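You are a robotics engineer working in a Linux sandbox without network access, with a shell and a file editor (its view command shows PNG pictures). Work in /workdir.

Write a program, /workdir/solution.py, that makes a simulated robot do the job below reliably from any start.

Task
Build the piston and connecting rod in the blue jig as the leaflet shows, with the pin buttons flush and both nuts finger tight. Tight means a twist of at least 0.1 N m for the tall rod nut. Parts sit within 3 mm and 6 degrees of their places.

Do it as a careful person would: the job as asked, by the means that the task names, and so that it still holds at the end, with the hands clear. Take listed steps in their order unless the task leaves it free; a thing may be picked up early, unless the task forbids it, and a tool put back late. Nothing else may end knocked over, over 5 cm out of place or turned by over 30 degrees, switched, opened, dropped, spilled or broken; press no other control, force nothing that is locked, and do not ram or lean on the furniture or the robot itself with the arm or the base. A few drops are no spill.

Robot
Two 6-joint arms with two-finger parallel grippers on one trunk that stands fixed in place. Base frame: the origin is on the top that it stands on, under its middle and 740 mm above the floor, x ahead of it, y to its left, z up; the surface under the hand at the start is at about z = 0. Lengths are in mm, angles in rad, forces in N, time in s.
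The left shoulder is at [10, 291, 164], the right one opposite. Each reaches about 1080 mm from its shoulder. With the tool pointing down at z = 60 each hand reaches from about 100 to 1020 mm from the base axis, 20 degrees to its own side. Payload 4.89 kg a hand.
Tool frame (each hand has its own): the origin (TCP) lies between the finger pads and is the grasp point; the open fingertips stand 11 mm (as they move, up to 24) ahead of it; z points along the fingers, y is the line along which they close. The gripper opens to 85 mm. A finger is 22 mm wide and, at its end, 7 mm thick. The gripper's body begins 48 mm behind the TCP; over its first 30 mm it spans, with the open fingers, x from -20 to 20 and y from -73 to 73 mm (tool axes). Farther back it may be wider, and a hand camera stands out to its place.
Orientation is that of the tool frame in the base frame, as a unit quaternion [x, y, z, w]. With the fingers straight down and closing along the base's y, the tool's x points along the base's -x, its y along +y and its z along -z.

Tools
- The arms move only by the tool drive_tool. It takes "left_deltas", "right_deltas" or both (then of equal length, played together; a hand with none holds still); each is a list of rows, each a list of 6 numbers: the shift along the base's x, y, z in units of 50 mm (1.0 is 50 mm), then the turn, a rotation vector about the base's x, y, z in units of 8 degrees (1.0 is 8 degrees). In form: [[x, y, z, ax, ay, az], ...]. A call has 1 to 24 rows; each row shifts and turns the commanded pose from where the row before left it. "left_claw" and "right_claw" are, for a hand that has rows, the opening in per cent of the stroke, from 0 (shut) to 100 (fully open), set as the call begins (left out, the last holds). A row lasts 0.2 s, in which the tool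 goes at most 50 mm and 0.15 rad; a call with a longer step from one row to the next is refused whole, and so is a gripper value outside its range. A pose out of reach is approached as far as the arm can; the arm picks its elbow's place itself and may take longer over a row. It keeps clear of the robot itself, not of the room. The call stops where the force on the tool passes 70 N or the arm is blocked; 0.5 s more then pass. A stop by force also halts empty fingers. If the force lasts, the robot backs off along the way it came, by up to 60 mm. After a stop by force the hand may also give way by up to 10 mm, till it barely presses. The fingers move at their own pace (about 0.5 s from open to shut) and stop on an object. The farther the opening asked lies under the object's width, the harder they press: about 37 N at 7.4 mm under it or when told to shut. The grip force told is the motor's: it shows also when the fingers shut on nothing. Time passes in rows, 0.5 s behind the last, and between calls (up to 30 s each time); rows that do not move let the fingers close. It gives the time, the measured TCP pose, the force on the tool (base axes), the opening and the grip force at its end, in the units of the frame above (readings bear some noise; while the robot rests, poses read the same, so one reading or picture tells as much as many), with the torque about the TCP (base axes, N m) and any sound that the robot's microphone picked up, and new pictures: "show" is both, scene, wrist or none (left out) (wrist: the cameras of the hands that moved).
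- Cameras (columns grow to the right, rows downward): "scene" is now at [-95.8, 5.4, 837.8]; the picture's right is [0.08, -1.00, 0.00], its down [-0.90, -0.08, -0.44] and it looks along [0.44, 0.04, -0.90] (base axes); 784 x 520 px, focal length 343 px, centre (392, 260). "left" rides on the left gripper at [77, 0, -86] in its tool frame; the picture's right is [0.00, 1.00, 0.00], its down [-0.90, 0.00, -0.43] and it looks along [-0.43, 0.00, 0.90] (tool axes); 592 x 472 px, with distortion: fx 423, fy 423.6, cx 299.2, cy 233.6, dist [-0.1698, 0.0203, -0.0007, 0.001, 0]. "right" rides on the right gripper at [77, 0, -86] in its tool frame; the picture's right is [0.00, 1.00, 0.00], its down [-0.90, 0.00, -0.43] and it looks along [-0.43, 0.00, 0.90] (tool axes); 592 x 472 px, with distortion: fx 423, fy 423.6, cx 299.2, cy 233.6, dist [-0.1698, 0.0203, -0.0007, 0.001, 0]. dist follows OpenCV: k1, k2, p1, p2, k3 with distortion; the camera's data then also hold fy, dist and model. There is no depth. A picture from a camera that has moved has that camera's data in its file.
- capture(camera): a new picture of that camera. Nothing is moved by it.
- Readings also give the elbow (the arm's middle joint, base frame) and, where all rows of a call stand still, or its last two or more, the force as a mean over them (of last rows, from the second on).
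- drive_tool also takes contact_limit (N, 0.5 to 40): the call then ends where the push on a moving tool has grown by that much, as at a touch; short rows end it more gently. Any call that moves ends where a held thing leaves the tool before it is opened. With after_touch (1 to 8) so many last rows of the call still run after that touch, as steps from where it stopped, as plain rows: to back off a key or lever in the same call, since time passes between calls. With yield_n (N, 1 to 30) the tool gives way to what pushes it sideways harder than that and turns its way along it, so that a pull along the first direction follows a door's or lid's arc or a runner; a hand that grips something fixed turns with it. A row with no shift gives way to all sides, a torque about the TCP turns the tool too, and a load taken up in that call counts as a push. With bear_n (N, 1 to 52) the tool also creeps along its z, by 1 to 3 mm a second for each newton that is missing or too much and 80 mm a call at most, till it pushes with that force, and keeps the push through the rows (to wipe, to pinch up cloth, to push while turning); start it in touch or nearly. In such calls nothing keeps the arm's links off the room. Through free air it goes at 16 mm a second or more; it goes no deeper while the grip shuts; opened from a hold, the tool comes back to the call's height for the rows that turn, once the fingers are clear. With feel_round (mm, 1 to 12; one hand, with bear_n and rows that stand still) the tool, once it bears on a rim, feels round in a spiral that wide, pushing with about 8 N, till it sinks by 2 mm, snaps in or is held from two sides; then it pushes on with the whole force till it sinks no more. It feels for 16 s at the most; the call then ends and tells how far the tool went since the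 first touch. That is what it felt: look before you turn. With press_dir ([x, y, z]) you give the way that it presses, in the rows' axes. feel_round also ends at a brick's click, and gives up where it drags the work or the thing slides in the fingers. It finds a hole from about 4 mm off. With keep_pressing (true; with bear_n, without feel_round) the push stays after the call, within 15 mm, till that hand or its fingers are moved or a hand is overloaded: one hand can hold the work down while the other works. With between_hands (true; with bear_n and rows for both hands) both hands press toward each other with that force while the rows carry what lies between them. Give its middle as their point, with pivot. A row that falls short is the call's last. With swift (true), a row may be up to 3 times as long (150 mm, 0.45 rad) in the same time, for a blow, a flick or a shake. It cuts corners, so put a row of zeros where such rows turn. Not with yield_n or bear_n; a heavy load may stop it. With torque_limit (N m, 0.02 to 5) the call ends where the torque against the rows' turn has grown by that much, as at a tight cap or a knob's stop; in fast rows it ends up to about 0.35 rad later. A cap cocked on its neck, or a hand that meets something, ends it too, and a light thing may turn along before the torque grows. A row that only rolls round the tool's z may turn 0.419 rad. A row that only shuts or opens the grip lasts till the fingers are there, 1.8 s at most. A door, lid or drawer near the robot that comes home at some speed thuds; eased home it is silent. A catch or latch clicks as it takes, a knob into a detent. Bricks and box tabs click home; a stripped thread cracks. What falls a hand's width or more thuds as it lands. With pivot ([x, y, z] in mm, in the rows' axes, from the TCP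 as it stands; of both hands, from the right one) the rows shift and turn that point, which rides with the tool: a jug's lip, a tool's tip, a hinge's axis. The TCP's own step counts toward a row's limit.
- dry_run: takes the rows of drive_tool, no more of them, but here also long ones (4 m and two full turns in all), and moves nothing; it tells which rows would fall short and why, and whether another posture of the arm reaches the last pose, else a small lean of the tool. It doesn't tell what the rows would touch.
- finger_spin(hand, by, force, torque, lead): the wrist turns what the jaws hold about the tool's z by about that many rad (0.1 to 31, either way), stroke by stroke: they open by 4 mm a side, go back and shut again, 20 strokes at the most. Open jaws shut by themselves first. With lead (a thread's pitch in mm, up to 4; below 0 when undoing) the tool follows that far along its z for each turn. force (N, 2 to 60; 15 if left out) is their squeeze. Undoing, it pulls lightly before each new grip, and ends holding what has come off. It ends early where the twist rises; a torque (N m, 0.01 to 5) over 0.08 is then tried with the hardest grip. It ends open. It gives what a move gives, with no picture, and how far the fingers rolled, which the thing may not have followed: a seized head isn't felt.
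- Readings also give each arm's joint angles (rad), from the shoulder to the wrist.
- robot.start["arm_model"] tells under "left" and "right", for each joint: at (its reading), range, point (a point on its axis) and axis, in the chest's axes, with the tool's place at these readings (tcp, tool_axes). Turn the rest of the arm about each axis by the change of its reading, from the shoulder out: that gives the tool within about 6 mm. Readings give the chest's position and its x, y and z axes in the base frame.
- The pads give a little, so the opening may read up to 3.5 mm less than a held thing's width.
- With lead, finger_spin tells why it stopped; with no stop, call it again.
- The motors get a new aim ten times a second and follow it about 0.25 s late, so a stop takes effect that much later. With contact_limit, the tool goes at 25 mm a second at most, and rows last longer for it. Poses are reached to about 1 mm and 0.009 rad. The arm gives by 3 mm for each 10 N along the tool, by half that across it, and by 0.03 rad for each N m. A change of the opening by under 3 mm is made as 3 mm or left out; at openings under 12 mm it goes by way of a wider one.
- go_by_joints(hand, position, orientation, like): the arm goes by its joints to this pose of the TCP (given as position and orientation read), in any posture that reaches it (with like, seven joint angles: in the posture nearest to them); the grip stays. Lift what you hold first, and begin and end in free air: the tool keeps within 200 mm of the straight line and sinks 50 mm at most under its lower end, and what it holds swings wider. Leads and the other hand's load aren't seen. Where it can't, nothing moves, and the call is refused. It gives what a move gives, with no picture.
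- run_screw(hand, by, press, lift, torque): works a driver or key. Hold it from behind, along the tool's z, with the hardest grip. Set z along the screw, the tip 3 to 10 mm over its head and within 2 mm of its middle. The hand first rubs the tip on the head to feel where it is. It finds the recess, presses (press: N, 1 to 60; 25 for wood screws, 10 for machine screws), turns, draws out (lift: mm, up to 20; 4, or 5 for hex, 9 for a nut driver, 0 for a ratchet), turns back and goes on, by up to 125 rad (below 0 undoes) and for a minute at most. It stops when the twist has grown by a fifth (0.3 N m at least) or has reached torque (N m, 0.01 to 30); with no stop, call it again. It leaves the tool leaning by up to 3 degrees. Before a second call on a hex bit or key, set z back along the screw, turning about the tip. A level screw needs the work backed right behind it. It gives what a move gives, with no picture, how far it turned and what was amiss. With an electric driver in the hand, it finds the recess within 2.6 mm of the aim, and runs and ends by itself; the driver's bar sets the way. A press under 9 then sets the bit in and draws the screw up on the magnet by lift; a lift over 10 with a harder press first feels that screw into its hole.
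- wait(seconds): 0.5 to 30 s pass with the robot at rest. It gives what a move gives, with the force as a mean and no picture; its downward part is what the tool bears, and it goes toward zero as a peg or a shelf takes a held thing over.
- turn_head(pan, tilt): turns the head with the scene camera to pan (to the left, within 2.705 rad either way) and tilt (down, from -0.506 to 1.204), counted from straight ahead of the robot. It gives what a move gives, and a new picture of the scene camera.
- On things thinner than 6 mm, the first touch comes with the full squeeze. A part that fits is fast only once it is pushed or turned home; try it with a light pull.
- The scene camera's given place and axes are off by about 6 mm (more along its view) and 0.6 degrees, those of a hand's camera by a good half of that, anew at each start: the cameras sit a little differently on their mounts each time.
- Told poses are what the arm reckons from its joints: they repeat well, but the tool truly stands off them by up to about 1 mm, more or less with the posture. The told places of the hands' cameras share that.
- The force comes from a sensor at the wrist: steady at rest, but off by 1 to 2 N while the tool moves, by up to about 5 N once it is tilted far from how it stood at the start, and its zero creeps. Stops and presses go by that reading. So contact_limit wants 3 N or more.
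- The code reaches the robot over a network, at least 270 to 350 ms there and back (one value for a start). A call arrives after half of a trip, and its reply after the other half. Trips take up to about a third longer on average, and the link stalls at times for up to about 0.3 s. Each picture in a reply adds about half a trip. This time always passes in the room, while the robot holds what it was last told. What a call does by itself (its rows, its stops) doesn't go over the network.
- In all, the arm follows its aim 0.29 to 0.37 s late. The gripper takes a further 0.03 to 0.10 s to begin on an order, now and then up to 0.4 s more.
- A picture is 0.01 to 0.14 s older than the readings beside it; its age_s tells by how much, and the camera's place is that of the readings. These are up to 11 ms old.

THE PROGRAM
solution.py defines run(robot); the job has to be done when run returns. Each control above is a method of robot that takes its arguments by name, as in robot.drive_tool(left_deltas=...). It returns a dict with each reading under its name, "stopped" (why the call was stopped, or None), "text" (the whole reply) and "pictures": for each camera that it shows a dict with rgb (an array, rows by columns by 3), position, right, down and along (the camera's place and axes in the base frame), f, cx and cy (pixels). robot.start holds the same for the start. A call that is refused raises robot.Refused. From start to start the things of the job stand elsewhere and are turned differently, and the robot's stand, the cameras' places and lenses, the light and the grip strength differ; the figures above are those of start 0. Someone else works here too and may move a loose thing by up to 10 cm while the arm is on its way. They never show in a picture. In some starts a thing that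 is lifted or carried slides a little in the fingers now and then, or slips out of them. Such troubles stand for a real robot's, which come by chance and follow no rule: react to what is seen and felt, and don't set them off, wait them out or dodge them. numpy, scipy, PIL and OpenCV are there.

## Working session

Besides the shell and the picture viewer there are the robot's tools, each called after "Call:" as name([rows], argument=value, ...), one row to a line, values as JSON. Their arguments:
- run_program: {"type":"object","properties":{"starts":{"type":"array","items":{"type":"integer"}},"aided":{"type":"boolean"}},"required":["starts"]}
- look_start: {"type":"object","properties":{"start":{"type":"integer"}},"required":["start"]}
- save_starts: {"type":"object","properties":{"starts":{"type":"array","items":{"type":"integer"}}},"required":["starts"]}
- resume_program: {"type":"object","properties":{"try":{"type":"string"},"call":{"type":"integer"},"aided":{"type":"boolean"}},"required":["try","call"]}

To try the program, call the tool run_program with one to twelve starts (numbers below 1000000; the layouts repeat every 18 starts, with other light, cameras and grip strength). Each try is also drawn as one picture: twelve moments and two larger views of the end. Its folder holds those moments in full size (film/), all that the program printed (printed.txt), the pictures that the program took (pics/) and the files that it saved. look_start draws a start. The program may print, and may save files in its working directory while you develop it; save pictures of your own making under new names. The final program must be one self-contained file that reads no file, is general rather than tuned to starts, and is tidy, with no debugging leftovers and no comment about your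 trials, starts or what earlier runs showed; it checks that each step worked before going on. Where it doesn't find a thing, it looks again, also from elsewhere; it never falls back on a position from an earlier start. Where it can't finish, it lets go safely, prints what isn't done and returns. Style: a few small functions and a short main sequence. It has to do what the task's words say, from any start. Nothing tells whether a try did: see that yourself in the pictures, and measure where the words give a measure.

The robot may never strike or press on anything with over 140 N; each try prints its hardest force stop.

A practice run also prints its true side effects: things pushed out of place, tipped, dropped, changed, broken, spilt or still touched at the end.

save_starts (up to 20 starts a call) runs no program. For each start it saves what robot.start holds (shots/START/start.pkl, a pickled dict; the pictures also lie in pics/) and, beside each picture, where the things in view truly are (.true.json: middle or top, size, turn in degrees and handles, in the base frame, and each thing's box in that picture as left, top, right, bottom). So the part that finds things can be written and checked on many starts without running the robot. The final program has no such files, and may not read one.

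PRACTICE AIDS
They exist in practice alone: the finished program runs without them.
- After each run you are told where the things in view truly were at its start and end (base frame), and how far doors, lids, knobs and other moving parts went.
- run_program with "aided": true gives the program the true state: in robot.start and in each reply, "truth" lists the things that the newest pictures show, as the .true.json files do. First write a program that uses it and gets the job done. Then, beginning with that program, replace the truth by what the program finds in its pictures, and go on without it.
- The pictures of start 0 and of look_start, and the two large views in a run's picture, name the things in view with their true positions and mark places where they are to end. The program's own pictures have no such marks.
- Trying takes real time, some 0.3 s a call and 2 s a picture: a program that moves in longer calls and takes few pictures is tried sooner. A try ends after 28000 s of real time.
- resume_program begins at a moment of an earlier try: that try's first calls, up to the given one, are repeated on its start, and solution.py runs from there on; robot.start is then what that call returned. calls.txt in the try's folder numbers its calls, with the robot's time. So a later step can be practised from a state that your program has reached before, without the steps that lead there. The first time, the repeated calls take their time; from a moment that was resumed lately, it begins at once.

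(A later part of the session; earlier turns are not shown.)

```bash
cd /workdir; cat src/50_find.py; cat src/90_main.py
```

```text
# ---------------------------------------------------------------- getting to know the bench

INNER_STOPS, OUTER_STOPS = (np.array([(390, y, 0), (110, y, 0), (110, -y, 0), (390, -y, 0)], float) for y in (110, 330))
FAR_STOPS = np.array([(560.0, -330, 0), (250, -220, 0), (-120, -150, 0), (-120, 150, 0), (250, 220, 0), (560, 330, 0)])
CERTAIN, SURE, FAINT, LIKELY = 0.55, 0.4, 0.28, 0.22


def around(place, span):
    return np.clip(place[:2] + np.array([[-span], [span]]), *BENCH)


def tour(cell, stops, arms=None):
    return [view for stop in stops for view in look_at(cell, stop, 430, arms=arms)]


def searches(cell, name):
    """Where to look for a thing next, and which part of the bench to search then: near its last place, then all."""
    if name in cell.last_seen:
        place = np.r_[np.clip(cell.last_seen[name][:2, 3], *BENCH), 0]
        yield [place], around(place, 140)
        yield [place + step for step in ((90, 90, 0), (-90, 90, 0), (-90, -90, 0), (90, -90, 0))], around(place, 260)
    yield np.r_[OUTER_STOPS[:2], INNER_STOPS, OUTER_STOPS[2:]], BENCH
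    yield FAR_STOPS, BENCH


def look_closely(cell, name, pose, views, haunts):
    """Locates a thing anew about a pose, in close views, which it adds to the others."""
    shape = cell.shape(name)
    place, distance = apply(pose, middle(shape)), 200 + np.ptp(shape.triangles, axis=(0, 1)).max()
    close = [view for yaw in (-60, 60) for view in look_at(cell, place, distance, yaw, 20)]
    views += close
    haunts = [haunt for haunt in haunts if apart(haunt, pose)[0] < 25]
    pose, quality = locate(name, shape, close, cell.solid(), around(place, 20), haunts)
    note("closely", name, pose, quality)  # dev
    if name in FIXTURES:
        return pose, quality
    doubt = 0
    if quality < CERTAIN and len(close) > 1:
        other, merit = tumbled(shape, apply(pose, middle(shape)) if quality > LIKELY else place, close, cell.solid())
        note("tumbled", other, merit)  # dev
        pose, doubt = (other, 0.08) if merit > quality + 0.12 else (pose, 0)
    brassy = (shows_brass(view, pose @ shift(y=depth)) for view, depth in product(close, (0, 5)))
    right_colour = kind_of(name) != "button" or any(brassy)
    note("evidence", evidence(shape, pose, close, cell.solid()), right_colour)  # dev
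    return pose, right_colour * evidence(shape, pose, close, cell.solid()) - doubt


def find(cell, name, views, haunts=()):
    """Finds a thing in the views or in new ones, which it adds to them. Unless it is certain, it looks closely."""
    shape = cell.shape(name)
    for stops, corners in chain([((), BENCH)] if views else [], searches(cell, name)):
        views += tour(cell, stops)
        refuted = []
        for _ in range(3):
            pose, quality = locate(name, shape, views, cell.solid(), corners, haunts, refuted)
            note("locate", name, pose, quality)  # dev
            if quality < LIKELY:
                break
            if quality < CERTAIN or len(stops):
                refuted.append(apply(pose, middle(shape)))
                pose, quality = look_closely(cell, name, pose, views, haunts)
            if quality > (SURE if name in FIXTURES else FAINT):
                return cell.place(name, pose)
    raise Unfinished(f"the {name} was not found")


def set_up(cell, arm, views):
    """Finds how an arm's camera sits and how the arm errs, so that it sees the jig at its place on z = 0."""
    jig, new = cell.things["jig"], []
    for yaw, slant in ((-80, 30), (0, 10), (80, 30), (-150 * SIDES[arm.side], 20)):
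        new += look_at(cell, jig[:3, 3] + (0, 0, 60), 360, yaw, slant, [arm])
    mount, seen = calibrate(new, jig) if len(new) > 1 else (None, None)
    if mount is None or abs(seen[2, 3]) > 3 or fit(SHAPES["jig"], seen, new, [0.01] * 6, reaches=(2,))[1] < SURE:
        raise Setback(f"the {arm.side} camera does not agree with the jig")
    if views:
        cell.place("jig", shift(z=-seen[2, 3]) @ seen)
    arm.mount, arm.bias = mount, frame(cell.things["jig"][:3, 3] - seen[:3, 3])
    arm.aim = arm.bias @ arm.aim
    note("set up", arm.side, seen, arm.bias[:3, 3])  # dev
    for view in views + new:
        view.pose, view.field = arm.bias @ view.told @ mount, None
    return views + new


def find_jig(cell, arm):
    """Finds the jig roughly, with one arm. Gives the views."""
    views = []
    for stops in (INNER_STOPS, INNER_STOPS * (1, 0, 1) + (60, 0, 0)):
        views += tour(cell, stops * (1, SIDES[arm.side], 1), [arm])
        pose, quality = locate("jig", SHAPES["jig"], views, cell.solid(["leaflet"]))
        note("jig", pose, quality)  # dev
        if quality > LIKELY:
            cell.place("jig", pose)
            return views
    raise Unfinished("the jig was not found")


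def leave_wall(cell):
    """Draws back a hand that stands beyond the leaflet, where the wall is."""
    limit = cell.things["leaflet"][0, 3] - 30
    for arm in cell.arms:
        high = raised(arm.aim, 350)
        if 0 < limit < high[0, 3]:
            arm.move([high, shift(limit - high[0, 3]) @ high])


def survey(cell):
    """Finds all things. The arm that is turned farther inward begins, as the rack may stand by a shoulder."""
    first, second = sorted(cell.arms, key=lambda arm: posture_of(arm.side, arm.aim)[0])
    for arm in cell.arms:
        arm.aim, arm.bias, arm.mount = inv(arm.bias) @ arm.aim, np.eye(4), np.eye(4)
    cell.things.clear()
    cell.place("leaflet", locate_leaflet(View(cell.robot.start["pictures"]["scene"])))
    leave_wall(cell)
    park(cell, second)
    views = set_up(cell, first, find_jig(cell, first))
    second.busy = True
    find(cell, "rack", views)
    second.busy = False
    views += set_up(cell, second, [])
    views += tour(cell, OUTER_STOPS * (1, SIDES[second.side], 1))
    cell.place("leaflet", fit_resting(SHAPES["leaflet"], cell.things["leaflet"], views, Shape(), False, 20)[0])
    for name in ("bearing board", "pin board", "piston", "cap", "first nut", "second nut"):
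        find(cell, name, views)
    jig = cell.things["jig"]
    if (inv(jig) @ cell.things["pin board"])[1, 3] > 0:
        cell.place("jig", jig @ turn("z", 180))
    return True


# ---------------------------------------------------------------- the job

def persist(cell, step, *parts):
    """Repeats a step until it tells that it is done."""
    trouble = "it would not come right"
    for _ in range(20):
        try:
            if step(cell, *parts):
                return
        except (Setback, cell.robot.Refused) as setback:
            trouble = setback
            note("SETBACK", setback)  # dev
            recover(cell)
    raise Unfinished(trouble)


def clear_hands(cell):
    """Sets down what is still held and parks both arms."""
    empty_hands(cell)
    for arm in sorted(cell.arms, key=lambda arm: -arm.aim[2, 3]):
        park(cell, arm)
    return True


def run(robot):
    cell = Cell(robot)
    steps = [("finding the things", survey), ("piston", install, "piston"), ("rod", install, "rod"),
             ("pin", fit_pin), ("pin buttons", fit_buttons),
             *((part, install, part) for part in ("lower shell", "gauge", "upper shell")), ("cap", fit_cap),
             *((nut, fit_nut, nut) for nut in ("first nut", "second nut")),
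             ("centring the gauge", square_up), ("pressing the buttons flush", fit_buttons)]
    steps = resumed(cell, steps)  # dev
    try:
        while steps:
            checkpoint(cell, steps)  # dev
            persist(cell, *steps[0][1:])
            steps.pop(0)
    except Unfinished as reason:
        print(f"Stopped, as {reason}. Not done: {', '.join(step[0] for step in steps)}.")
        note("UNFINISHED", reason)  # dev
    try:
        persist(cell, clear_hands)
    except Unfinished:
        print("The hands could not be taken clear.")
```

```bash
cd /workdir; cat src/60_plan.py src/55_seats.py
```

```text
# ---------------------------------------------------------------- choosing grasps

# A grasp is the tool's pose in a part's frame, with the part's width there and the opening to come with.
Grasp = namedtuple("Grasp", "pose width opening cost")

HOVER, SPARE, OVERHANG, MOST_TILT, SEATING_TILT = 40, 8, 22, 56, 33


def pinch(point, yaw, width, depths, offsets=(0,), cost=0, lean=0, first=0):
    """Yields the grasps all round a closing line, which runs along y unless it is turned by `yaw` or `lean`.

    The tips go past the point by one of the depths (the deeper, the more sliding the grasp outlasts),
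    and the pads are set off to the side by one of the offsets."""
    line = frame(point) @ turn("z", yaw) @ turn("x", lean) @ DOWN
    for swing, depth, offset, flip in product(np.arange(first, 360, 15), depths, offsets, HALF_TURNS):
        pose = line @ turn("y", swing) @ shift(offset, 0, depth - tip_reach(width)) @ flip
        total = cost + abs(offset) + 3 * (depths[0] - depth)
        for spare, extra in ((14, 0), (7, 10)):
            yield Grasp(pose, width, min(width + spare, WIDE_OPEN), total + extra)


PINCHES = {
    "piston": [((0, 0, z), yaw, 56, (16, 8), (0,), abs(yaw) / 2)
               for z, yaw in product((38, 12), (0, -20, 20, -55, 55, 90))],
    "rod": [((0, 0, 12), 90, 64.8, (9,)), ((0, 0, -10), 90, 74, (3,), (0, -8, 8), 90),
            ((0, 0, -21.5), 0, 20, (5,), (0,), 120),
            *(((0, 0, z), 90, 28.5 + z / 6, (3,), (0, -5, 5), 40, 0, 7.5) for z in (-44, -52))],
    "pin": [((0, -14.5, 0), 90, 14, (9,), (-7, 7)), ((0, -13, 0), 90, 14, (4,), (-7, 7), 20)],
    "button": [*(((0, 0.9, 0), 90, 14, (4,), (-8.5, 8.5), 0, 0, first) for first in (0, 7.5)),
               ((0, 1.5, 0), 90, 14, (2,), (-8.5, 8.5), 25), ((0, 13.5, 0), 90, 7.7, (2,), (-7, 0, 7), 60),
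               ((0, 8.5, 0), 0, 18, (3,), (-6, 0, 6), 70, -8)],
    "shell": [((x, 0, z), 0, 25.2, (9, 2.2), (0, -7, 7), abs(x)) for x, z in arc(20, 210, 330, 5)]
    + [((0, 0, -3), 90, 46.6, (8, 3), (0, -6, 6), 60)],
    "gauge": [((0, 0, 0), 0, 26, (5,)), ((0, -6, 0), 90, 33.4, (4,), (0, -7, 7), 30)],
    "cap": [((0, 0, 10), 90, 73.4, (7, 3), (0, -8, 8)), ((0, 0, 14), 90, 73.4, (3,), (-4, 4), 20),
            ((0, 0, 29), 0, 20, (4,), (0,), 10), ((0, 0, 31), 0, 20, (4,), (0, -7, 7), 18),
            ((0, 0, 25.1), 0, 19.3, (6,), (0,), 20, 90)],
    "nut": [((0, 0, 11.5), 0, 13, (7.5, 4), (0, -7, 7)), ((0, 0, 10), 90, 15, (3,), (0, -4, 4, -7, 7), 50),
            ((0, 0, 10), 90, 15, (0,), (0, -7, 7), 180),
            *(((0, 0, 11.5), yaw, 14.4, (4, 1), (-7, 7), 80) for yaw in (-15, 15)),
            *(((0, 0, 13), yaw, 13, (-0.4,), (0,), 190) for yaw in (-10, -6, 6, 10))],
}


@cache
def grasps_of(kind):
    grasps = (grasp._replace(pose=same @ grasp.pose)
              for way in PINCHES[kind] for grasp in pinch(*way) for same in SYMMETRIES[kind])
    return list({(np.round(grasp.pose * 20).astype(int).tobytes(), grasp.opening): grasp for grasp in grasps}.values())


def variants(name, goals):
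    """The goals in all turns in which the part looks the same."""
    return [goal._replace(pose=goal.pose @ same) for goal in goals for same in SYMMETRIES[kind_of(name)]]


def tilts(parts, grasps, most):
    """The tool's tilt for each pose of a part and each grasp; infinite if too much, or if a tip meets the table."""
    x, y, z, height = np.einsum("mi,nij->jmn", np.array(parts)[:, 2], [grasp.pose for grasp in grasps])
    width = np.array([grasp.width for grasp in grasps])
    lowest = height + z * tip_reach(width) - 11 * abs(x) - (width / 2 + 7.5) * abs(y)
    angles = np.degrees(np.arccos(np.clip(-z, -1, 1)))
    return np.where((angles < most) & (lowest > -1), angles, np.inf)


def goal_costs(name, part, goals, grasps, slack=0):
    """For each goal and each grasp, the cost of taking a part there, leaving aside what is in the way.

    A hand that seats a button must not overhang it by much, as the other hand needs its half of the jig."""
    most = [[slack + (SEATING_TILT if goal.guides and name != "rod" else MOST_TILT)] for goal in goals]
    costs = tilts([goal.pose for goal in goals], grasps, most)
    if goals[0].guides and kind_of(name) == "button":
        costs[:, [apply(grasp.pose, CAMERA_ENDS)[:, 1].max() > OVERHANG + 4 * slack for grasp in grasps]] = np.inf
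    return costs + [[goal.cost + 0.05 * apart(part, goal.pose)[1]] for goal in goals]


def retreat(tool):
    """The poses by which a hand leaves a part, or comes to it."""
    return [tool, tool @ shift(z=-15), tool @ shift(z=-HOVER), shift(z=60) @ tool @ shift(z=-HOVER)]


def taking_cost(room, cleared, tool, grasp, least):
    """The cost of a tight fit on the way down to a part, and with the jaws shut on it."""
    cost = room.crowding(retreat(tool), grasp.opening, least)
    return cost + cleared.crowding([tool], grasp.width, least) if cost < np.inf else cost


def putting_cost(room, goal, grip, width, least=0.3):
    """The cost of a tight fit at a goal, and of a camera that looks against the way in."""
    tool = goal.pose @ grip
    way_in = [frame(share * goal.way) @ tool for share in (0, 1, 0.5, 0.2)]
    cost = room.crowding(way_in, width, least) + 30 * max(-tool[:2, 0] @ unit(goal.way)[:2], 0)
    return cost + room.crowding(retreat(tool), min(width + SPARE, WIDE_OPEN), least) if cost < np.inf else cost


def best_goals(room, goals, costs, grasp, least=0.3):
    """Yields the goals that a grasp serves, each with its whole cost, the best first."""
    options = [(costs[index], goals[index]) for index in np.argsort(costs)[:40]]
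    return cheapest(options, lambda goal: putting_cost(room, goal, grasp.pose, grasp.width, least))


def plans(cell, name, goals, arms, least=0.3):
    """Yields arm, grasp and goal by which a part can be taken to a goal: the best first, and no two alike.

    After grasps have failed, it avoids their like and asks for more room."""
    def surcharge(arm, grasp, costs):
        tool = part @ grasp.pose
        cost = taking_cost(*rooms[arm], tool, grasp, least + len(cell.foiled) % 3)
        if cost < np.inf:
            unlike = (norm((abs(inv(old) @ tool) - np.eye(4)) * (3, 3, 3, 0.15)) for old in cell.foiled)
            cost += sum(100 / (1 + difference ** 2) for difference in unlike)
            cost += next(best_goals(rooms[arm][1], goals, costs, grasp, least), [np.inf])[0] - costs.min()
        return cost

    part, goals, grasps = cell.things[name], variants(name, goals), grasps_of(kind_of(name))
    tilted = zip(tilts([part], grasps, MOST_TILT)[0], grasps)
    taking = [(tilt + grasp.cost, grasp) for tilt, grasp in tilted if tilt < np.inf]
    putting = goal_costs(name, part, goals, [grasp for _, grasp in taking]).T if taking else []
    options = ((cost + costs.min() + effort(arm, part[:3, 3]), arm, grasp, costs)
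               for (cost, grasp), costs in zip(taking, putting) for arm in arms)
    rooms, offered = {arm: (cell.room(arm), cell.room(arm, without=[name])) for arm in arms}, set()
    for _, arm, grasp, costs in cheapest(options, surcharge):
        for _, goal in islice(best_goals(rooms[arm][1], goals, costs, grasp, least), 2):
            likeness = arm, np.round(np.array([part, goal.pose]) @ grasp.pose * (3, 3, 3, 0.02)).astype(int).tobytes()
            if likeness not in offered:
                offered.add(likeness)
                yield arm, grasp, goal


def placings(cell, arm, goals):
    """Yields the goals that the held part can be taken to, the best first; none if it has swung round in the jaws."""
    goals, grasp = variants(arm.holds, goals), Grasp(arm.grip, arm.width, arm.width, 0)
    costs = goal_costs(arm.holds, arm.pose @ inv(arm.grip), goals, [grasp], slack=4)[:, 0]
    return (goal for _, goal in best_goals(cell.room(arm), goals, costs, grasp, -1) if abs(arm.width - arm.span) < 12)


# ---------------------------------------------------------------- taking anew

ROCKS = {"button": (0, 36), "nut": (0, -22, 22), "cap": (0, -15, 15), "shell": (0, -30, 30)}
REGRASP = 150


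def releases_of(kind):
    """Yields the poses in which a part can be let go on the table, each with the rest that it then rocks into."""
    for attitude, _ in RESTS[kind]:
        rocks = [turn("x", angle) for angle in ROCKS.get(kind, (0,))]
        rocks += [turn("y", 90)] * (kind == "shell" and attitude is UPRIGHT)
        yield from ((resting(SHAPES[kind], rock @ attitude), resting(SHAPES[kind], attitude)) for rock in rocks)


def free_spots(cell, name):
    """Yields free places on the table, each with a cost. That holds some chance, so that attempts differ."""
    taken = np.concatenate([skin_at(*thing) for thing in cell.things.items()])[:, :2]
    spots = np.mgrid[150:411:20, -330:331:20].reshape(2, -1).T
    free = cdist(spots, taken).min(1) - norm(np.ptp(shape_of(name).triangles, axis=(0, 1))) / 2
    costs = 2000 / np.clip(free, 0.1, 70) + 0.1 * norm(spots - (330, 0), axis=1)
    costs += cell.chance.uniform(0, 15, len(spots))
    while costs.min() < 250:
        spot = spots[costs.argmin()]
        yield shift(*spot), costs.min()
        costs[norm(spots - spot, axis=1) < 90] = np.inf


def seating_costs(cell, name, arm):
    """For each grasp, the cost of seating a part that this arm holds by it."""
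    grasps, goals = grasps_of(kind_of(name)), variants(name, [goal_of(cell, name)])
    room = cell.room(arm, without=[name])
    costs = goal_costs(name, goals[0].pose, goals, grasps).T + (0 if arm in seating_arms(cell, name) else np.inf)
    return np.array([next(best_goals(room, goals, *pair), [np.inf])[0] for pair in zip(costs, grasps)])


def prospects(cell, name, releases, rests):
    """For each rest, the best ways on from there to the seat, by way of more rests if need be: cost, arm, grasp."""
    grasps, again = grasps_of(kind_of(name)), np.inf
    taking = tilts(rests, grasps, MOST_TILT) + [grasp.cost for grasp in grasps]
    putting = np.min([tilts(np.array(releases) @ same, grasps, MOST_TILT) for same in SYMMETRIES[kind_of(name)]], 0)
    seating = np.array([seating_costs(cell, name, arm) for arm in cell.arms])
    for _ in range(2):
        again = (putting + REGRASP + (taking + np.minimum(seating.min(0), again)).min(1, keepdims=True)).min(0)
    onward = np.minimum(seating, again)
    return [sorted(((costs[index], arm, grasps[index]) for arm, costs in zip(cell.arms, row + onward)
                    for index in np.argsort(costs)[:6]), key=lambda way: way[0]) for row in taking]


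def spare_goals(cell, name):
    """Places to set a part down at in order to take it anew, each with the cost of going on from there."""
    def onward(rest, ways):
        return min(5 * REGRASP, next((cost for cost, arm, grasp in ways if rooms[arm].crowding(
            retreat(rest @ grasp.pose)[::3], grasp.opening) < np.inf), np.inf))

    rooms = {arm: cell.room(arm, without=[name]) for arm in cell.arms}
    releases, rests = zip(*releases_of(kind_of(name)))
    goals, ways = [], list(zip(releases, rests, prospects(cell, name, releases, rests)))
    for (spot, cost), yaw in product(islice(free_spots(cell, name), 6), range(0, 360, 30)):
        place = spot @ turn("z", yaw)
        goals += [Goal(place @ release, 25 * UP, [], cost + onward(place @ rest, onwards) + apart(release, rest)[1] / 2)
                  for release, rest, onwards in ways]
    if name == "rod" and "rack" in cell.things:
        goals.append(Goal(cell.things["rack"] @ KEPT[name][1], 115 * UP, ["rack"], 60))
    return goals


# ---------------------------------------------------------------- sliding out of a nook

# A hook is a tool's pose and opening, how much lower it feels for a touch, and the shift by which it then draws a part.
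Hook = namedtuple("Hook", "pose opening sink slide")


def hooks(room, name, part):
    """Yields ways to draw a part along with one fingertip, behind it or in a standing nut's hole, each with a cost."""
    def finger(point, offset, opening, side=1):
        return [point @ DOWN @ shift(offset, side * opening / 2, -tip_reach(opening)) @ flip for flip in HALF_TURNS]

    points, centre = skin_at(name, part, True)[:, :3], apply(part, middle(shape_of(name)))
    floor, top = points[:, 2].min(), points[:, 2].max()
    body = points[points[:, 2] > floor + 3]
    for angle, length in product(range(0, 360, 15), (14, 40)):
        way = turn("z", angle)[:3, 0]
        gaps = [room.fine.query(body + far * way)[0].min() for far in np.linspace(0, length, 9)]
        if min(gaps) < min(gaps[0], 1.5) - 0.3:
            continue
        above = (frame(centre + length * way) @ turn("z", yaw) @ DOWN @ shift(z=-20) for yaw in range(0, 360, 30))
        cost = sum(np.clip(10 - room.clearance(pose, 30), 0, 30) for pose in above)
        rear = centre - way * (3 + ((centre - points) @ way).max())
        behind = shift(*rear[:2], floor + 2.5) @ turn("z", angle - 90)
        for tilt, offset, opening in product((0, -15, 15), (0, -6, 6), (50, WIDE_OPEN)):
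            for pose in finger(behind @ shift(z=abs(tilt) / 4) @ turn("y", tilt), offset, opening):
                yield cost + abs(tilt) + abs(offset), Hook(pose, opening, 0, length * way)
        if kind_of(name) == "nut" and abs(part[2, 2]) > 0.9 and length < 20:
            for yaw, tilt, side in product(range(0, 360, 15), (40, 54), (-1, 1)):
                corner = frame((*centre[:2], top + 2)) @ turn("z", yaw) @ turn("x", -20 * side) @ turn("y", tilt)
                for pose in finger(corner, 10, 14, side):
                    yield cost + tilt, Hook(pose, 14, 7, length * way - UP)


# ---------------------------------------------------------------- where the parts go

# A goal is a pose for a part, the way from there to where it sets out, the things to take sight on, and a cost.
Goal = namedtuple("Goal", "pose way guides cost")

HALF_TURNS = [UPRIGHT, turn("z", 180)]
ROLLS = [turn("y", angle) for angle in np.arange(0, 360, 22.5)]
ROUND_ABOUT = {"pin": 1, "button": 1, "gauge": 1, "nut": 2}
SYMMETRIES = {"piston": HALF_TURNS, "rod": HALF_TURNS, "shell": HALF_TURNS, "cap": HALF_TURNS, "button": ROLLS,
              "pin": [a @ b for a in HALF_TURNS for b in ROLLS], "gauge": [a @ b for a in HALF_TURNS for b in ROLLS],
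              "nut": [turn("z", angle) for angle in range(0, 360, 60)]}
UP, OUT, FAR_SIDE = np.array([0.0, 0, 1]), np.array([0.0, -1, 0]), turn("z", 180)
NUT_DROP, THREAD_PITCH = 5.9, 1.25

# Where each part is let go, in the jig's frame, and the way from there to where it sets out.
SEATS = {
    "piston": (shift(z=JIG_FLOOR), 122 * UP),
    "rod": (shift(z=SPLIT_LEVEL), 107 * UP),
    "pin": (shift(0, -21, PIN_LEVEL + 0.8), 42 * OUT),
    "first button": (shift(0, -32.5, PIN_LEVEL + 0.8), 26 * OUT),
    "second button": (FAR_SIDE @ shift(0, -32.5, PIN_LEVEL + 0.8), -26 * OUT),
    "lower shell": (shift(z=SPLIT_LEVEL), 70 * UP),
    "gauge": (shift(z=SPLIT_LEVEL), 62 * UP),
    "upper shell": (shift(z=SPLIT_LEVEL) @ turn("y", 180), 46 * UP),
    "cap": (shift(z=SPLIT_LEVEL), 46 * UP),
    "first nut": (shift(STUD_X, 0, SPLIT_LEVEL + STUD_TOP - NUT_DROP) @ turn("z", 30), 19 * UP),
    "second nut": (shift(-STUD_X, 0, SPLIT_LEVEL + STUD_TOP - NUT_DROP) @ turn("z", 30), 19 * UP),
}
BUTTONS, IN_THE_BORE = {-1: "first button", 1: "second button"}, ("pin", "first button", "second button")
# How much farther along that way a part sits than where it is let go, at the least and at the most.
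FARTHER = {"pin": (0, 26), "button": (6, 7), "nut": (0, 8)}


def goal_of(cell, name):
    jig, (seat, way) = cell.things["jig"], SEATS[name]
    guides = ["piston"] if name in IN_THE_BORE else ["jig"] + cell.built
    return Goal(jig @ seat, jig[:3, :3] @ way, guides, 0)


def arm_beside(cell, side):
    """The arm on the jig's near side (-1), where the pin board is, or on its far side (1)."""
    return cell.arms[int(cell.things["jig"][1, 1] * side < 0)]


def seating_arms(cell, name):
    return [arm_beside(cell, side) for side in BUTTONS if BUTTONS[side] == name] or cell.arms


def sits_at(name, pose, goal):
    kind, way, limits = kind_of(name), unit(goal.way), (4, 12) if name in IN_THE_BORE else (2.5, 5)
    seat = frame(way * -np.clip((goal.pose - pose)[:3, 3] @ way, *FARTHER.get(kind, (0, 0)))) @ goal.pose
    for same in SYMMETRIES[kind]:
        step = step_between(np.eye(4), inv(seat @ same) @ pose)
        if kind in ROUND_ABOUT:
            step[3 + ROUND_ABOUT[kind]] = 0
        if norm(step[:3]) < limits[0] and norm(step[3:]) < limits[1]:
            return True
    return False
```

```bash
cd /workdir; cat src/35_search.py; ls runs | tail -14; ls runs/036_start199 | head -30
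```

```text
# ---------------------------------------------------------------- finding things

UPRIGHT, ON_END, OVERTURNED = np.eye(4), turn("x", 90), turn("x", 180)

# The ways in which a thing can rest, each with the turn about z after which it looks the same.
RESTS = {
    "jig": [(UPRIGHT, 180)], "rack": [(UPRIGHT, 180)],
    "pin board": [(UPRIGHT, 360)], "bearing board": [(UPRIGHT, 360)],
    "piston": [(UPRIGHT, 180), (OVERTURNED, 1), (ON_END, 360), (turn("y", 90), 360)],
    "rod": [(turn("x", 89), 360), (turn("y", 71), 360)],
    "pin": [(UPRIGHT, 180), (ON_END, 1)],
    "button": [(ON_END, 1), (turn("x", -16), 360)],
    "shell": [(UPRIGHT, 180), (OVERTURNED, 180), (ON_END, 360)],
    "gauge": [(UPRIGHT, 180), (ON_END, 1)],
    "cap": [(UPRIGHT, 180), (OVERTURNED, 180), (ON_END, 360)],
    "nut": [(UPRIGHT, 60), (OVERTURNED, 1), (turn("x", 98), 360)],
}
FLAT, LEANING, LEVEL = (5, 5, 1, 0.01, 0.01, 8), (5, 5, 4, 8, 8, 8), np.eye(3)[:2]
FIXTURES = ("jig", "leaflet", "rack", "pin board", "bearing board")
FEET = sum((lathe([(radius, 0), (radius, 100)]).at(shift(x, y)) for x, y, radius in
            ((0, 0, 50), (60, 420, 95), (60, -420, 95))), Shape())
BENCH = np.array([[-330.0, -560.0], [760.0, 560.0]])
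NO_EDGE = (127, 127, 0)


def middle(shape):
    return (shape.triangles.min((0, 1)) + shape.triangles.max((0, 1))) / 2


def resting(shape, attitude):
    """The pose of a shape that lies in this attitude on z = 0, with its middle over the origin."""
    points = apply(attitude, shape.triangles.reshape(-1, 3))
    return shift(*-(points.min(0) + points.max(0))[:2] / 2, -points[:, 2].min()) @ attitude


def edge_field(view):
    """A view's edges on a map of the table round the camera's foot: doubled direction times clarity; sight."""
    coarse = np.mgrid[-395:396:10, -395:396:10, 0:1].T[0] * view.eye[2] / 300 + view.eye * (1, 1, 0)
    points = coarse.reshape(-1, 3)
    seen = (view.frames(points) & ~hidden(view.eye, points, view.blind)).reshape(80, 80, 1)
    fine = cv2.resize(np.dstack([view.project(coarse), seen]).astype(np.float32), (800, 800))
    picture, seen = view.sample(fine[..., :2]), fine[..., 2] > 0.95
    gx, gy = (cv2.Sobel(picture, cv2.CV_32F, *axis, scale=1 / 8) for axis in ((1, 0), (0, 1)))
    cosine, sine = (gx * gx - gy * gy).sum(2), (2 * gx * gy).sum(2)
    power = np.hypot(cosine, sine) + 1e-6
    clarity = np.clip((np.sqrt(power) - 2) / 7, 0, 1) * seen / power
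    return (127 * np.dstack([cosine * clarity, sine * clarity, seen])).astype(np.int8)


def height_map(solid):
    """Gives a function that tells how high the solid stands over points of the table."""
    top = np.zeros((np.ptp(BENCH, axis=0)[::-1] / 2).astype(int), np.float32)
    for corners in solid.triangles[np.argsort(solid.triangles[..., 2].max(1))]:
        cv2.fillConvexPoly(top, np.round((corners[:, :2] - BENCH[0]) / 2).astype(np.int32), corners[:, 2].max())

    def height_at(points):
        cells = np.clip(np.round((points[..., :2] - BENCH[0]) / 2).astype(int), 0, np.array(top.shape[::-1]) - 1)
        return top[cells[..., 1], cells[..., 0]]
    return height_at


class Chart:
    """A grid over a part of the table and a margin, on which the edges of all views are laid at any level."""

    MARGIN = 40

    def __init__(self, views, corners, cell):
        self.origin, self.cell = corners[0], cell
        self.size = tuple(int(n) for n in (corners[1] - corners[0]) / cell)
        self.fields, self.levels = [], {}
        for view in views:
            view.field = edge_field(view) if view.field is None else view.field
            side = int(800 / max(300 * cell / view.eye[2], 1))
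            field = cv2.resize(view.field.astype(np.float32) / 127, (side, side), interpolation=cv2.INTER_AREA)
            field = cv2.GaussianBlur(field, (0, 0), 0.4 if side == 800 else 0.7)
            field[..., :2] /= np.maximum(np.hypot(field[..., :1], field[..., 1:2]), min(side / 640, 1))
            self.fields.append((view.eye, np.round(127 * field + NO_EDGE).astype(np.uint8)))

    def edges_at(self, z):
        if z not in self.levels:
            size, corner = tuple(n + 2 * self.MARGIN for n in self.size), self.origin - self.MARGIN * self.cell
            total = np.zeros(size[::-1] + (3,), np.float32)
            for eye, field in self.fields:
                scale = len(field) * 0.375 / max(eye[2] - z, 1)
                onto = np.c_[np.eye(2) * scale * self.cell, (corner - eye[:2]) * scale + (len(field) - 1) / 2]
                total += cv2.warpAffine(field, onto, size, flags=cv2.INTER_LINEAR | cv2.WARP_INVERSE_MAP,
                                        borderValue=NO_EDGE)
            total -= np.float32(NO_EDGE) * len(self.fields)
            self.levels[z] = [total[..., k] / (total[..., 2] + 50) for k in (0, 1)]
        return self.levels[z]

    def match(self, points, directions):
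        """How well edges at these points are borne out, with the origin over each cell."""
        score = np.zeros(self.size[::-1], np.float32)
        for point, angle in zip(points, 2 * np.arctan2(directions[:, 1], directions[:, 0])):
            x, y = np.round(point[:2] / self.cell).astype(int) + self.MARGIN
            level = round(point[2] / (2 * self.cell)) * 2 * self.cell
            for edges, share in zip(self.edges_at(level), (-np.cos(angle), -np.sin(angle))):
                cv2.scaleAdd(edges[y:y + self.size[1], x:x + self.size[0]], share / len(points), score, score)
        return score


def top_view(solid, cell):
    """Points on the level edges that a solid shows from above, and their directions."""
    above = View(dict(rgb=np.zeros((200, 200)), position=(0, 0, 3000), right=(1, 0, 0), down=(0, -1, 0),
                      along=(0, 0, -1), f=3000 / cell, cx=100, cy=100))
    points, directions = outline(above, solid, gap=1.2)
    level = np.flatnonzero(abs(directions[:, 2]) < 0.5)
    level = level[::1 + len(level) // 70]
    return points[level], directions[level]


def likely_poses(shape, rests, floors, views, ground, corners):
    """The poses at which a resting shape fits the views' edges best, where the ground leaves room for it.

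    Each comes with a handicap, which is for lying in an unusual way."""
    radius = norm(np.ptp(shape.triangles, axis=(0, 1))[:2]) / 2
    chart = Chart(views, corners, np.clip(radius / 20, 1.5, 6))
    top, found = ground(chart.origin + chart.cell * np.indices(chart.size).T), []
    for (attitude, period), floor in product(rests, floors):
        room = cv2.erode(abs(top - floor), np.ones((3, 3))) < 4
        if not room.any():
            continue
        rest, handicap = shift(z=floor) @ resting(shape, attitude), 0.1 * (attitude is not rests[0][0])
        points, directions = top_view(shape.at(rest), chart.cell)
        turns = [turn("z", yaw) for yaw in np.arange(0, period, np.degrees(1.8 * chart.cell / radius))]
        best, which = np.zeros_like(top), np.zeros(top.shape, int)
        for index, turned in enumerate(turns):
            score = chart.match(apply(turned, points), apply(turned, directions))
            which[score > best], best = index, np.maximum(best, score)
        best *= room
        for _ in range(5):
            _, score, _, cell = cv2.minMaxLoc(best)
            place = shift(*chart.origin + chart.cell * np.array(cell)) @ turns[which[cell[::-1]]]
            found.append((score - handicap / 2, place @ rest, handicap))
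            cv2.circle(best, cell, 6, 0, -1)
    return [entry[1:] for entry in sorted(found, key=lambda entry: -entry[0])[:8] if entry[0] > 0.05]


def level_pivot(shape, pose):
    """The base's axes at the middle of a shape, in the shape's frame."""
    return frame(middle(shape), pose[:3, :3].T)


def fit_resting(shape, pose, views, cover, may_lean, span=6):
    """Fits a shape without tilting it, unless a lean fits clearly better."""
    pose, pivot = slid(shape, pose, views, cover, LEVEL, span), level_pivot(shape, pose)
    flat = fit(shape, pose, views, FLAT, cover, pivot=pivot)
    leaning = fit(shape, flat[0], views, LEANING, cover, (6, 5, 4, 3, 2, 2), pivot) if may_lean else flat
    return leaning if leaning[1] > flat[1] + 0.07 else flat


def locate(name, shape, views, cover, corners=BENCH, haunts=(), refuted=()):
    """Where in the views a thing rests, among the things in `cover`, and how well it fits there.

    It may rest on the table, on a board or at one of its haunts, but not at a refuted place."""
    loose, ground = kind_of(name) not in FIXTURES, height_map(cover + FEET)

    def tried(pose, handicap, free=True):
        place = apply(pose, middle(shape))
        near = sorted((view for view in views if view.frames(place)), key=lambda view: norm(view.eye - place))[:5]
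        pose, quality = fit_resting(shape, pose, near, cover, loose, 6 if loose else 16) if near else (pose, 0)
        afloat = apply(pose, shape.triangles)[..., 2].min() - ground(place)
        pose = shift(z=-afloat) @ pose if free and abs(afloat) < 2.5 else pose
        quality = quality if free else min(quality, evidence(shape, pose, near, cover) + 0.05)
        points = skin_at(name, pose)
        sunk = free and np.mean(np.maximum(points[:, 2], 0) < ground(points) - 3) > 0.15
        wrong = sunk or any(norm(place - other) < 10 for other in refuted)
        return 0 if wrong else quality - handicap, pose, handicap, free

    guesses = likely_poses(shape, RESTS[kind_of(name)], (0, 11) if loose else (0,), views, ground, corners)
    found = [tried(*guess) for guess in guesses] + [tried(pose, 0, False) for pose in haunts]
    for _, pose, *rest in sorted(found, key=lambda entry: -entry[0])[:2]:
        pivot = level_pivot(shape, pose)
        found += [tried(pose @ pivot @ turn("z", yaw) @ inv(pivot), *rest) for yaw in (-10, 0, 10, 90, 180, 270)]
    quality, pose = max(found, key=lambda entry: entry[0], default=(0, np.eye(4)))[:2]
    return pose, quality


def tumbled(shape, place, views, cover):
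    """The best fit of a shape about a place, in any attitude: what has fallen may lean on something."""
    pivot, spread = frame(middle(shape)), (5, 5, 5, 30, 30, 30)
    found = [(frame(place, axes) @ inv(pivot), 0) for axes in Rotation.create_group("I").as_matrix()]
    for count, reaches in ((60, (8, 6, 4, 3)), (10, (6, 5, 4, 3, 2, 2))):
        found = [fit(shape, slid(shape, pose, views, cover, LEVEL, 8), views, spread, cover, reaches, pivot)
                 for pose, _ in found[:count]]
        found.sort(key=lambda result: -result[1])
    return found[0]


def shows_brass(view, button):
    """Whether a close view is yellow where it should have a button's face."""
    face = apply(button, np.mgrid[-3:4, 0:1, -3:4].reshape(3, -1).T)
    red, green, blue = view.sample(view.project(face)[None])[0].T + 4
    note("brass", np.median(np.minimum(red, green) * green / (red * blue)))  # dev
    return view.frames(face).all() and np.median(np.minimum(red, green) * green / (red * blue)) > 1.4


def locate_leaflet(view):
    """The pose at which the leaflet's face is best seen as a white sheet on a darker ground."""
    def border(margin):
        u, v = 210 + margin, 153 + margin
        corners = np.array([(-u, -v), (u, -v), (u, v), (-u, v)])
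        y, up = np.linspace(corners, np.roll(corners, 1, 0), 8, endpoint=False).reshape(-1, 2).T
        return np.c_[0.5 * up - 20, y, 0.866 * up + 132]

    places = np.mgrid[120:720:12, -300:300:12, 0:1].reshape(3, -1).T
    best = np.eye(4), 0.0
    for yaw in np.r_[-30:31:3, 150:211:3]:
        inside, outside = (view.sample(view.project(apply(turn("z", yaw), border(margin) + places[:, None]))).min(2)
                           for margin in (-8, 14))
        score = np.clip((inside - outside) / 40, -1, 1).mean(1)
        if score.max() > best[1]:
            best = turn("z", yaw) @ shift(*places[score.argmax()]), score.max()
    return best[0]


def pad_edges(view):
    """Points on those edges of the finger pads that their own camera sees best, and their directions."""
    ends = np.array([(11, 6.5, -34), (11, 6.5, -4), (11, 1.4, -35), (11, 1.4, -4), (-11, 0, -34), (-11, 0, -4),
                     (11, 1.5, -3.7), (11, 6.5, -3.7), (11, 2, -37.6), (11, 6.5, -37.6), (-8, 0, 0), (8, 0, 0)])
    ends += (0, view.opening / 2, tip_reach(view.opening))
    ends = apply(view.tool, np.r_[ends, ends * (1, -1, 1)])
    return np.linspace(ends[::2], ends[1::2], 8).reshape(-1, 3), np.tile(unit(ends[1::2] - ends[::2]), (8, 1))


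def calibrate(views, jig):
    """How a hand's camera sits off its told place, from its pads and the jig. Gives that and the jig's pose."""
    shifts = np.mgrid[-9:9:0.8, -9:9:0.8, -16:16:0.8].reshape(3, -1).T
    support = sum(np.concatenate([edge_support(view, *pad_edges(view), some @ view.told[:3, :3].T)
                                  for some in np.array_split(shifts, 20)]) for view in views[:3])
    total, spread = np.r_[-shifts[support.argmax()], np.zeros(7)], np.array([4, 4, 4, 0.4, 0.4, 0.4, 20, 20, 3, 10])
    for view in views:
        view.pose = view.told @ twist(total[:6])
    jig = slid(SHAPES["jig"], shift(z=-jig[2, 3]) @ jig, views, Shape(), LEVEL, 15)
    for reach in (6, 5, 4, 3, 2, 2):
        rows = []
        for view in views:
            view.pose = view.told @ twist(total[:6])
            edges = outline(view, SHAPES["jig"].at(jig))
            slopes, offsets, weights = edge_equations(view, *edges, view.pose, reach)
            jig_slopes = edge_equations(view, *edges, jig, reach)[0][:, [0, 1, 2, 5]]
            rows.append((np.c_[-slopes, jig_slopes], offsets, weights))
            slopes, offsets, weights = edge_equations(view, *pad_edges(view), view.pose, min(reach, 4))
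            rows.append((np.c_[-slopes, np.zeros((len(slopes), 4))], offsets, weights))
        step = solve_robustly(*(np.concatenate(part) for part in zip(*rows)), reach, spread, total)
        total, jig = total + step, jig @ shift(*step[6:9]) @ turn("z", step[9])
    return twist(total[:6]), jig
035_start98
035_start99
036_start199
036_start200
036_start202
036_start204
036_start205
036_start208
036_start209
036_start210
036_start211
036_start212
036_start214
036_start216
calls.txt
film
film.png
log.txt
moves.txt
pics
printed.txt
solution.py
state03.pkl
state04.pkl
state05.pkl
state06.pkl
state07.pkl
state08.pkl
state09.pkl
state10.pkl
state11.pkl
state12.pkl
state13.pkl
views
```

```bash
cd /workdir; grep -n "second nut\|SETBACK\|evidence\|slide out\|UNFIN" runs/036_start199/log.txt | awk -F: '$1>150' | cut -c1-220 | head -120
```

```text
168: 528.2 SETBACK the first button could not be brought to its seat
175: 547.8 evidence 0.64 True
308:1154.0 ===== second nut cpu 260.45 MB 119 821 09:05
309:1154.0 SETBACK the second nut cannot be taken
311:1204.6 locate second nut [150.2 -27.9 178.3 | -0.0 -0.0 -150.0] 0.49
314:1215.2 closely second nut [151.7 -30.7 178.1 | 0.0 -0.0 21.1] 0.44
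316:1215.2 evidence 0.43 True
327:1266.4 SETBACK the second nut is not on its stud
329:1273.6 locate second nut [151.5 -28.8 178.3 | 0.0 -0.0 120.5] 0.51
332:1290.4 closely second nut [150.0 -28.8 178.2 | 0.0 -0.0 116.0] 0.36
334:1290.4 evidence 0.27 True
335:1290.4 locate second nut [86.8 -10.8 8.4 | 72.7 72.8 68.2] 0.46
338:1311.4 closely second nut [103.7 -10.9 8.9 | 74.9 -76.8 -65.2] 0.55
339:1311.4 evidence 0.64 True
340:1366.8 take second nut right [-8.2 22.6 6.6 | 45.5 64.9 -59.2] 20 200.00 (20.9 20.8)
342:1366.8 confirm second nut [0.3 0.0 0.2 | 0.0 0.2 -0.0] 0.57
343:1379.7 SETBACK the fingers missed the second nut
345:1389.0 locate second nut [149.5 -27.6 178.4 | -2.8 1.0 -153.9] 0.51
348:1405.7 closely second nut [147.9 -28.2 178.4 | 0.0 -0.0 32.6] 0.37
350:1405.7 evidence 0.32 True
351:1422.9 take second nut right [-3.5 6.1 32.0 | 90.0 155.9 -0.0] 27 17.50 (0.00 0.00)
353:1422.9 confirm second nut [-0.4 2.6 -0.0 | 0.0 -0.0 -1.3] 0.44
354:1433.7 SETBACK the fingers missed the second nut
356:1441.5 locate second nut [122.0 25.4 11.0 | 0.0 -0.0 22.8] 0.39
359:1455.1 closely second nut [121.5 20.2 10.6 | -0.0 0.0 10.4] 0.27
361:1455.1 evidence 0.07 True
362:1455.1 locate second nut [86.1 -9.9 8.4 | 73.2 70.7 62.7] 0.48
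365:1476.7 closely second nut [103.5 -10.3 8.6 | 74.8 -75.6 -65.7] 0.56
366:1476.7 evidence 0.65 True
367:1476.7 SETBACK the second nut cannot be taken
369:1524.4 locate second nut [150.2 -30.0 178.1 | -3.9 -2.3 -59.5] 0.55
372:1537.6 closely second nut [150.0 -27.1 178.2 | 0.0 -0.0 30.5] 0.42
374:1537.6 evidence 0.46 True
375:1552.9 take second nut right [-4.6 -17.2 28.3 | -93.9 122.4 25.2] 28.40 96 (53.0 30.0)
377:1552.9 confirm second nut [0.7 0.3 4.4 | 0.4 1.5 -0.2] 0.41
378:1552.9 SETBACK the second nut lies too tightly for this grasp
379:1593.9 take second nut right [-5.6 -20.8 23.1 | -115.4 -88.5 -47.8] 28.40 96 (38.0 24.3)
381:1593.9 confirm second nut [-0.3 0.9 5.7 | -0.2 -0.8 0.1] 0.32
382:1593.9 SETBACK the second nut is not where it was
384:1602.0 locate second nut [145.0 -26.5 179.1 | -54.2 73.2 -60.0] 0.56
387:1619.8 closely second nut [146.2 -27.4 177.2 | -54.3 69.0 -59.4] 0.48
389:1619.8 evidence 0.44 True
390:1656.0 take second nut right [-5.6 -20.8 23.1 | -85.4 111.3 35.4] 28.40 96 (37.8 24.3)
392:1656.0 confirm second nut [-0.5 0.2 0.3 | 0.4 1.5 -0.2] 0.47
393:1665.6 SETBACK the fingers missed the second nut
395:1673.5 locate second nut [143.3 -26.9 178.0 | -56.5 74.2 -62.4] 0.58
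398:1685.7 closely second nut [142.1 -29.2 177.4 | -54.3 69.0 -59.4] 0.41
400:1685.7 evidence 0.47 True
401:1722.7 take second nut right [0.0 23.6 16.3 | 80.2 -80.2 61.5] 29 180 (9.1 53.0)
403:1722.7 confirm second nut [-0.1 -0.4 3.5 | 0.0 -0.6 -0.1] 0.42
404:1735.7 SETBACK the fingers missed the second nut
406:1744.0 locate second nut [147.7 -26.3 174.2 | 63.0 63.6 66.4] 0.60
409:1762.0 closely second nut [158.7 -29.6 171.3 | 69.8 -59.4 -80.6] 0.53
411:1762.0 evidence 0.52 True
412:1797.4 take second nut right [-8.2 22.6 19.4 | 96.5 -67.6 74.0] 27 190.00 (12.4 54.5)
414:1797.4 confirm second nut [3.1 0.8 -2.2 | 0.1 -0.5 -0.1] 0.41
415:1806.1 SETBACK the fingers missed the second nut
417:1814.5 locate second nut [162.3 -35.2 171.0 | 71.4 -59.3 -83.2] 0.56
420:1825.3 closely second nut [160.8 -31.1 171.5 | 68.6 -61.8 -83.1] 0.56
421:1825.3 evidence 0.52 True
422:1906.8 take second nut right [0.0 21.8 23.1 | 80.2 -80.2 61.5] 29 187 (11.9 53.0)
424:1906.8 confirm second nut [1.9 1.0 -4.6 | -0.3 1.6 0.2] 0.32
425:1906.8 SETBACK the second nut is not where it was
427:1914.0 locate second nut [144.9 -32.1 171.6 | 57.7 66.3 63.9] 0.50
430:1924.4 closely second nut [160.8 -30.2 171.7 | 69.8 -59.6 -80.8] 0.55
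431:1924.4 evidence 0.54 True
432:2002.9 take second nut right [-5.4 20.2 24.3 | 92.5 -71.0 71.0] 28.40 96 (8.9 53.9)
434:2002.9 confirm second nut [2.3 0.3 1.0 | 0.1 -0.5 -0.1] 0.43
435:2013.4 SETBACK the fingers missed the second nut
437:2021.4 locate second nut [144.8 -33.8 171.8 | 56.7 67.6 65.5] 0.55
440:2032.4 closely second nut [160.7 -30.1 172.0 | 71.1 -56.7 -77.8] 0.52
442:2032.4 evidence 0.49 True
443:2111.1 take second nut right [-8.2 22.6 19.4 | 96.5 -67.6 74.0] 27 190.00 (12.4 54.5)
445:2111.1 confirm second nut [0.4 0.1 0.1 | -0.2 1.0 0.1] 0.41
446:2120.5 SETBACK the fingers missed the second nut
448:2128.7 locate second nut [158.8 -25.7 172.0 | 73.8 -50.6 -71.4] 0.46
451:2140.3 closely second nut [160.4 -30.1 171.8 | 70.0 -59.1 -80.4] 0.53
453:2140.3 evidence 0.45 True
454:2140.3 SETBACK the second nut cannot be taken
456:2220.4 locate second nut [139.8 -29.9 170.1 | 77.8 64.0 75.5] 0.46
459:2233.4 closely second nut [150.1 -21.4 167.4 | 87.0 -9.8 7.0] 0.49
461:2233.4 evidence 0.57 True
462:2325.0 take second nut right [0.0 0.0 37.9 | 9.4 -179.8 0.0] 27 190.00 (4.1 0.00)
464:2325.0 confirm second nut [1.5 -0.4 0.0 | -0.0 -0.1 1.2] 0.48
465:2338.3 SETBACK the fingers missed the second nut
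467:2346.0 locate second nut [148.3 -26.6 178.0 | -1.7 1.6 20.8] 0.47
470:2363.1 closely second nut [148.1 -28.8 178.1 | -0.0 -0.0 -147.1] 0.48
472:2363.1 evidence 0.54 True
473:2400.4 take second nut right [-5.6 -20.8 23.1 | -115.4 -88.5 -47.8] 28.40 96 (37.7 24.3)
475:2400.4 confirm second nut [-0.4 0.7 4.2 | -0.3 -1.2 0.2] 0.33
476:2400.4 SETBACK the second nut is not where it was
478:2408.3 locate second nut [144.3 -26.1 177.0 | -49.0 74.2 -66.2] 0.52
481:2425.7 closely second nut [140.0 -28.2 176.9 | -54.0 68.9 -59.0] 0.49
483:2425.7 evidence 0.46 True
484:2462.9 take second nut right [-5.6 -20.8 23.1 | -115.4 -88.5 -47.8] 28.40 96 (37.7 24.3)
486:2462.9 confirm second nut [-0.3 0.1 0.3 | 0.3 1.2 -0.2] 0.21
487:2462.9 SETBACK the second nut is not where it was
489:2471.0 locate second nut [149.3 -27.2 178.5 | 3.8 5.4 32.4] 0.55
492:2488.8 closely second nut [140.1 -28.4 176.6 | -53.9 69.0 -59.0] 0.53
494:2488.8 evidence 0.58 True
495:2524.8 take second nut right [-5.6 -20.8 23.1 | -85.4 111.3 35.4] 28.40 96 (37.7 24.3)
497:2524.8 confirm second nut [-0.4 0.1 0.0 | -0.1 -0.3 0.0] 0.29
498:2524.8 SETBACK the second nut is not where it was
500:2531.8 locate second nut [143.0 -27.1 177.3 | -55.1 73.1 -59.5] 0.50
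503:2544.2 closely second nut [140.0 -28.4 175.4 | -55.1 69.7 -60.4] 0.51
505:2544.2 evidence 0.46 True
506:2580.0 take second nut right [-5.6 -20.8 23.1 | -85.4 111.3 35.4] 28.40 96 (38.6 24.3)
508:2580.0 confirm second nut [-0.8 0.8 5.3 | -0.1 -0.6 0.1] 0.44
509:2591.2 SETBACK the fingers missed the second nut
511:2599.0 locate second nut [143.3 -25.4 175.3 | -56.0 68.6 -59.0] 0.50
514:2611.1 closely second nut [142.2 -28.8 175.5 | -55.4 69.3 -59.9] 0.60
515:2611.1 evidence 0.55 True
516:2648.3 take second nut right [-5.6 -20.8 23.1 | -115.4 -88.5 -47.8] 28.40 96 (38.6 24.3)
518:2648.3 confirm second nut [-2.2 1.2 5.3 | 0.3 1.1 -0.1] 0.36
519:2656.0 SETBACK the fingers missed the second nut
520:2658.9 UNFINISHED the fingers missed the second nut
```

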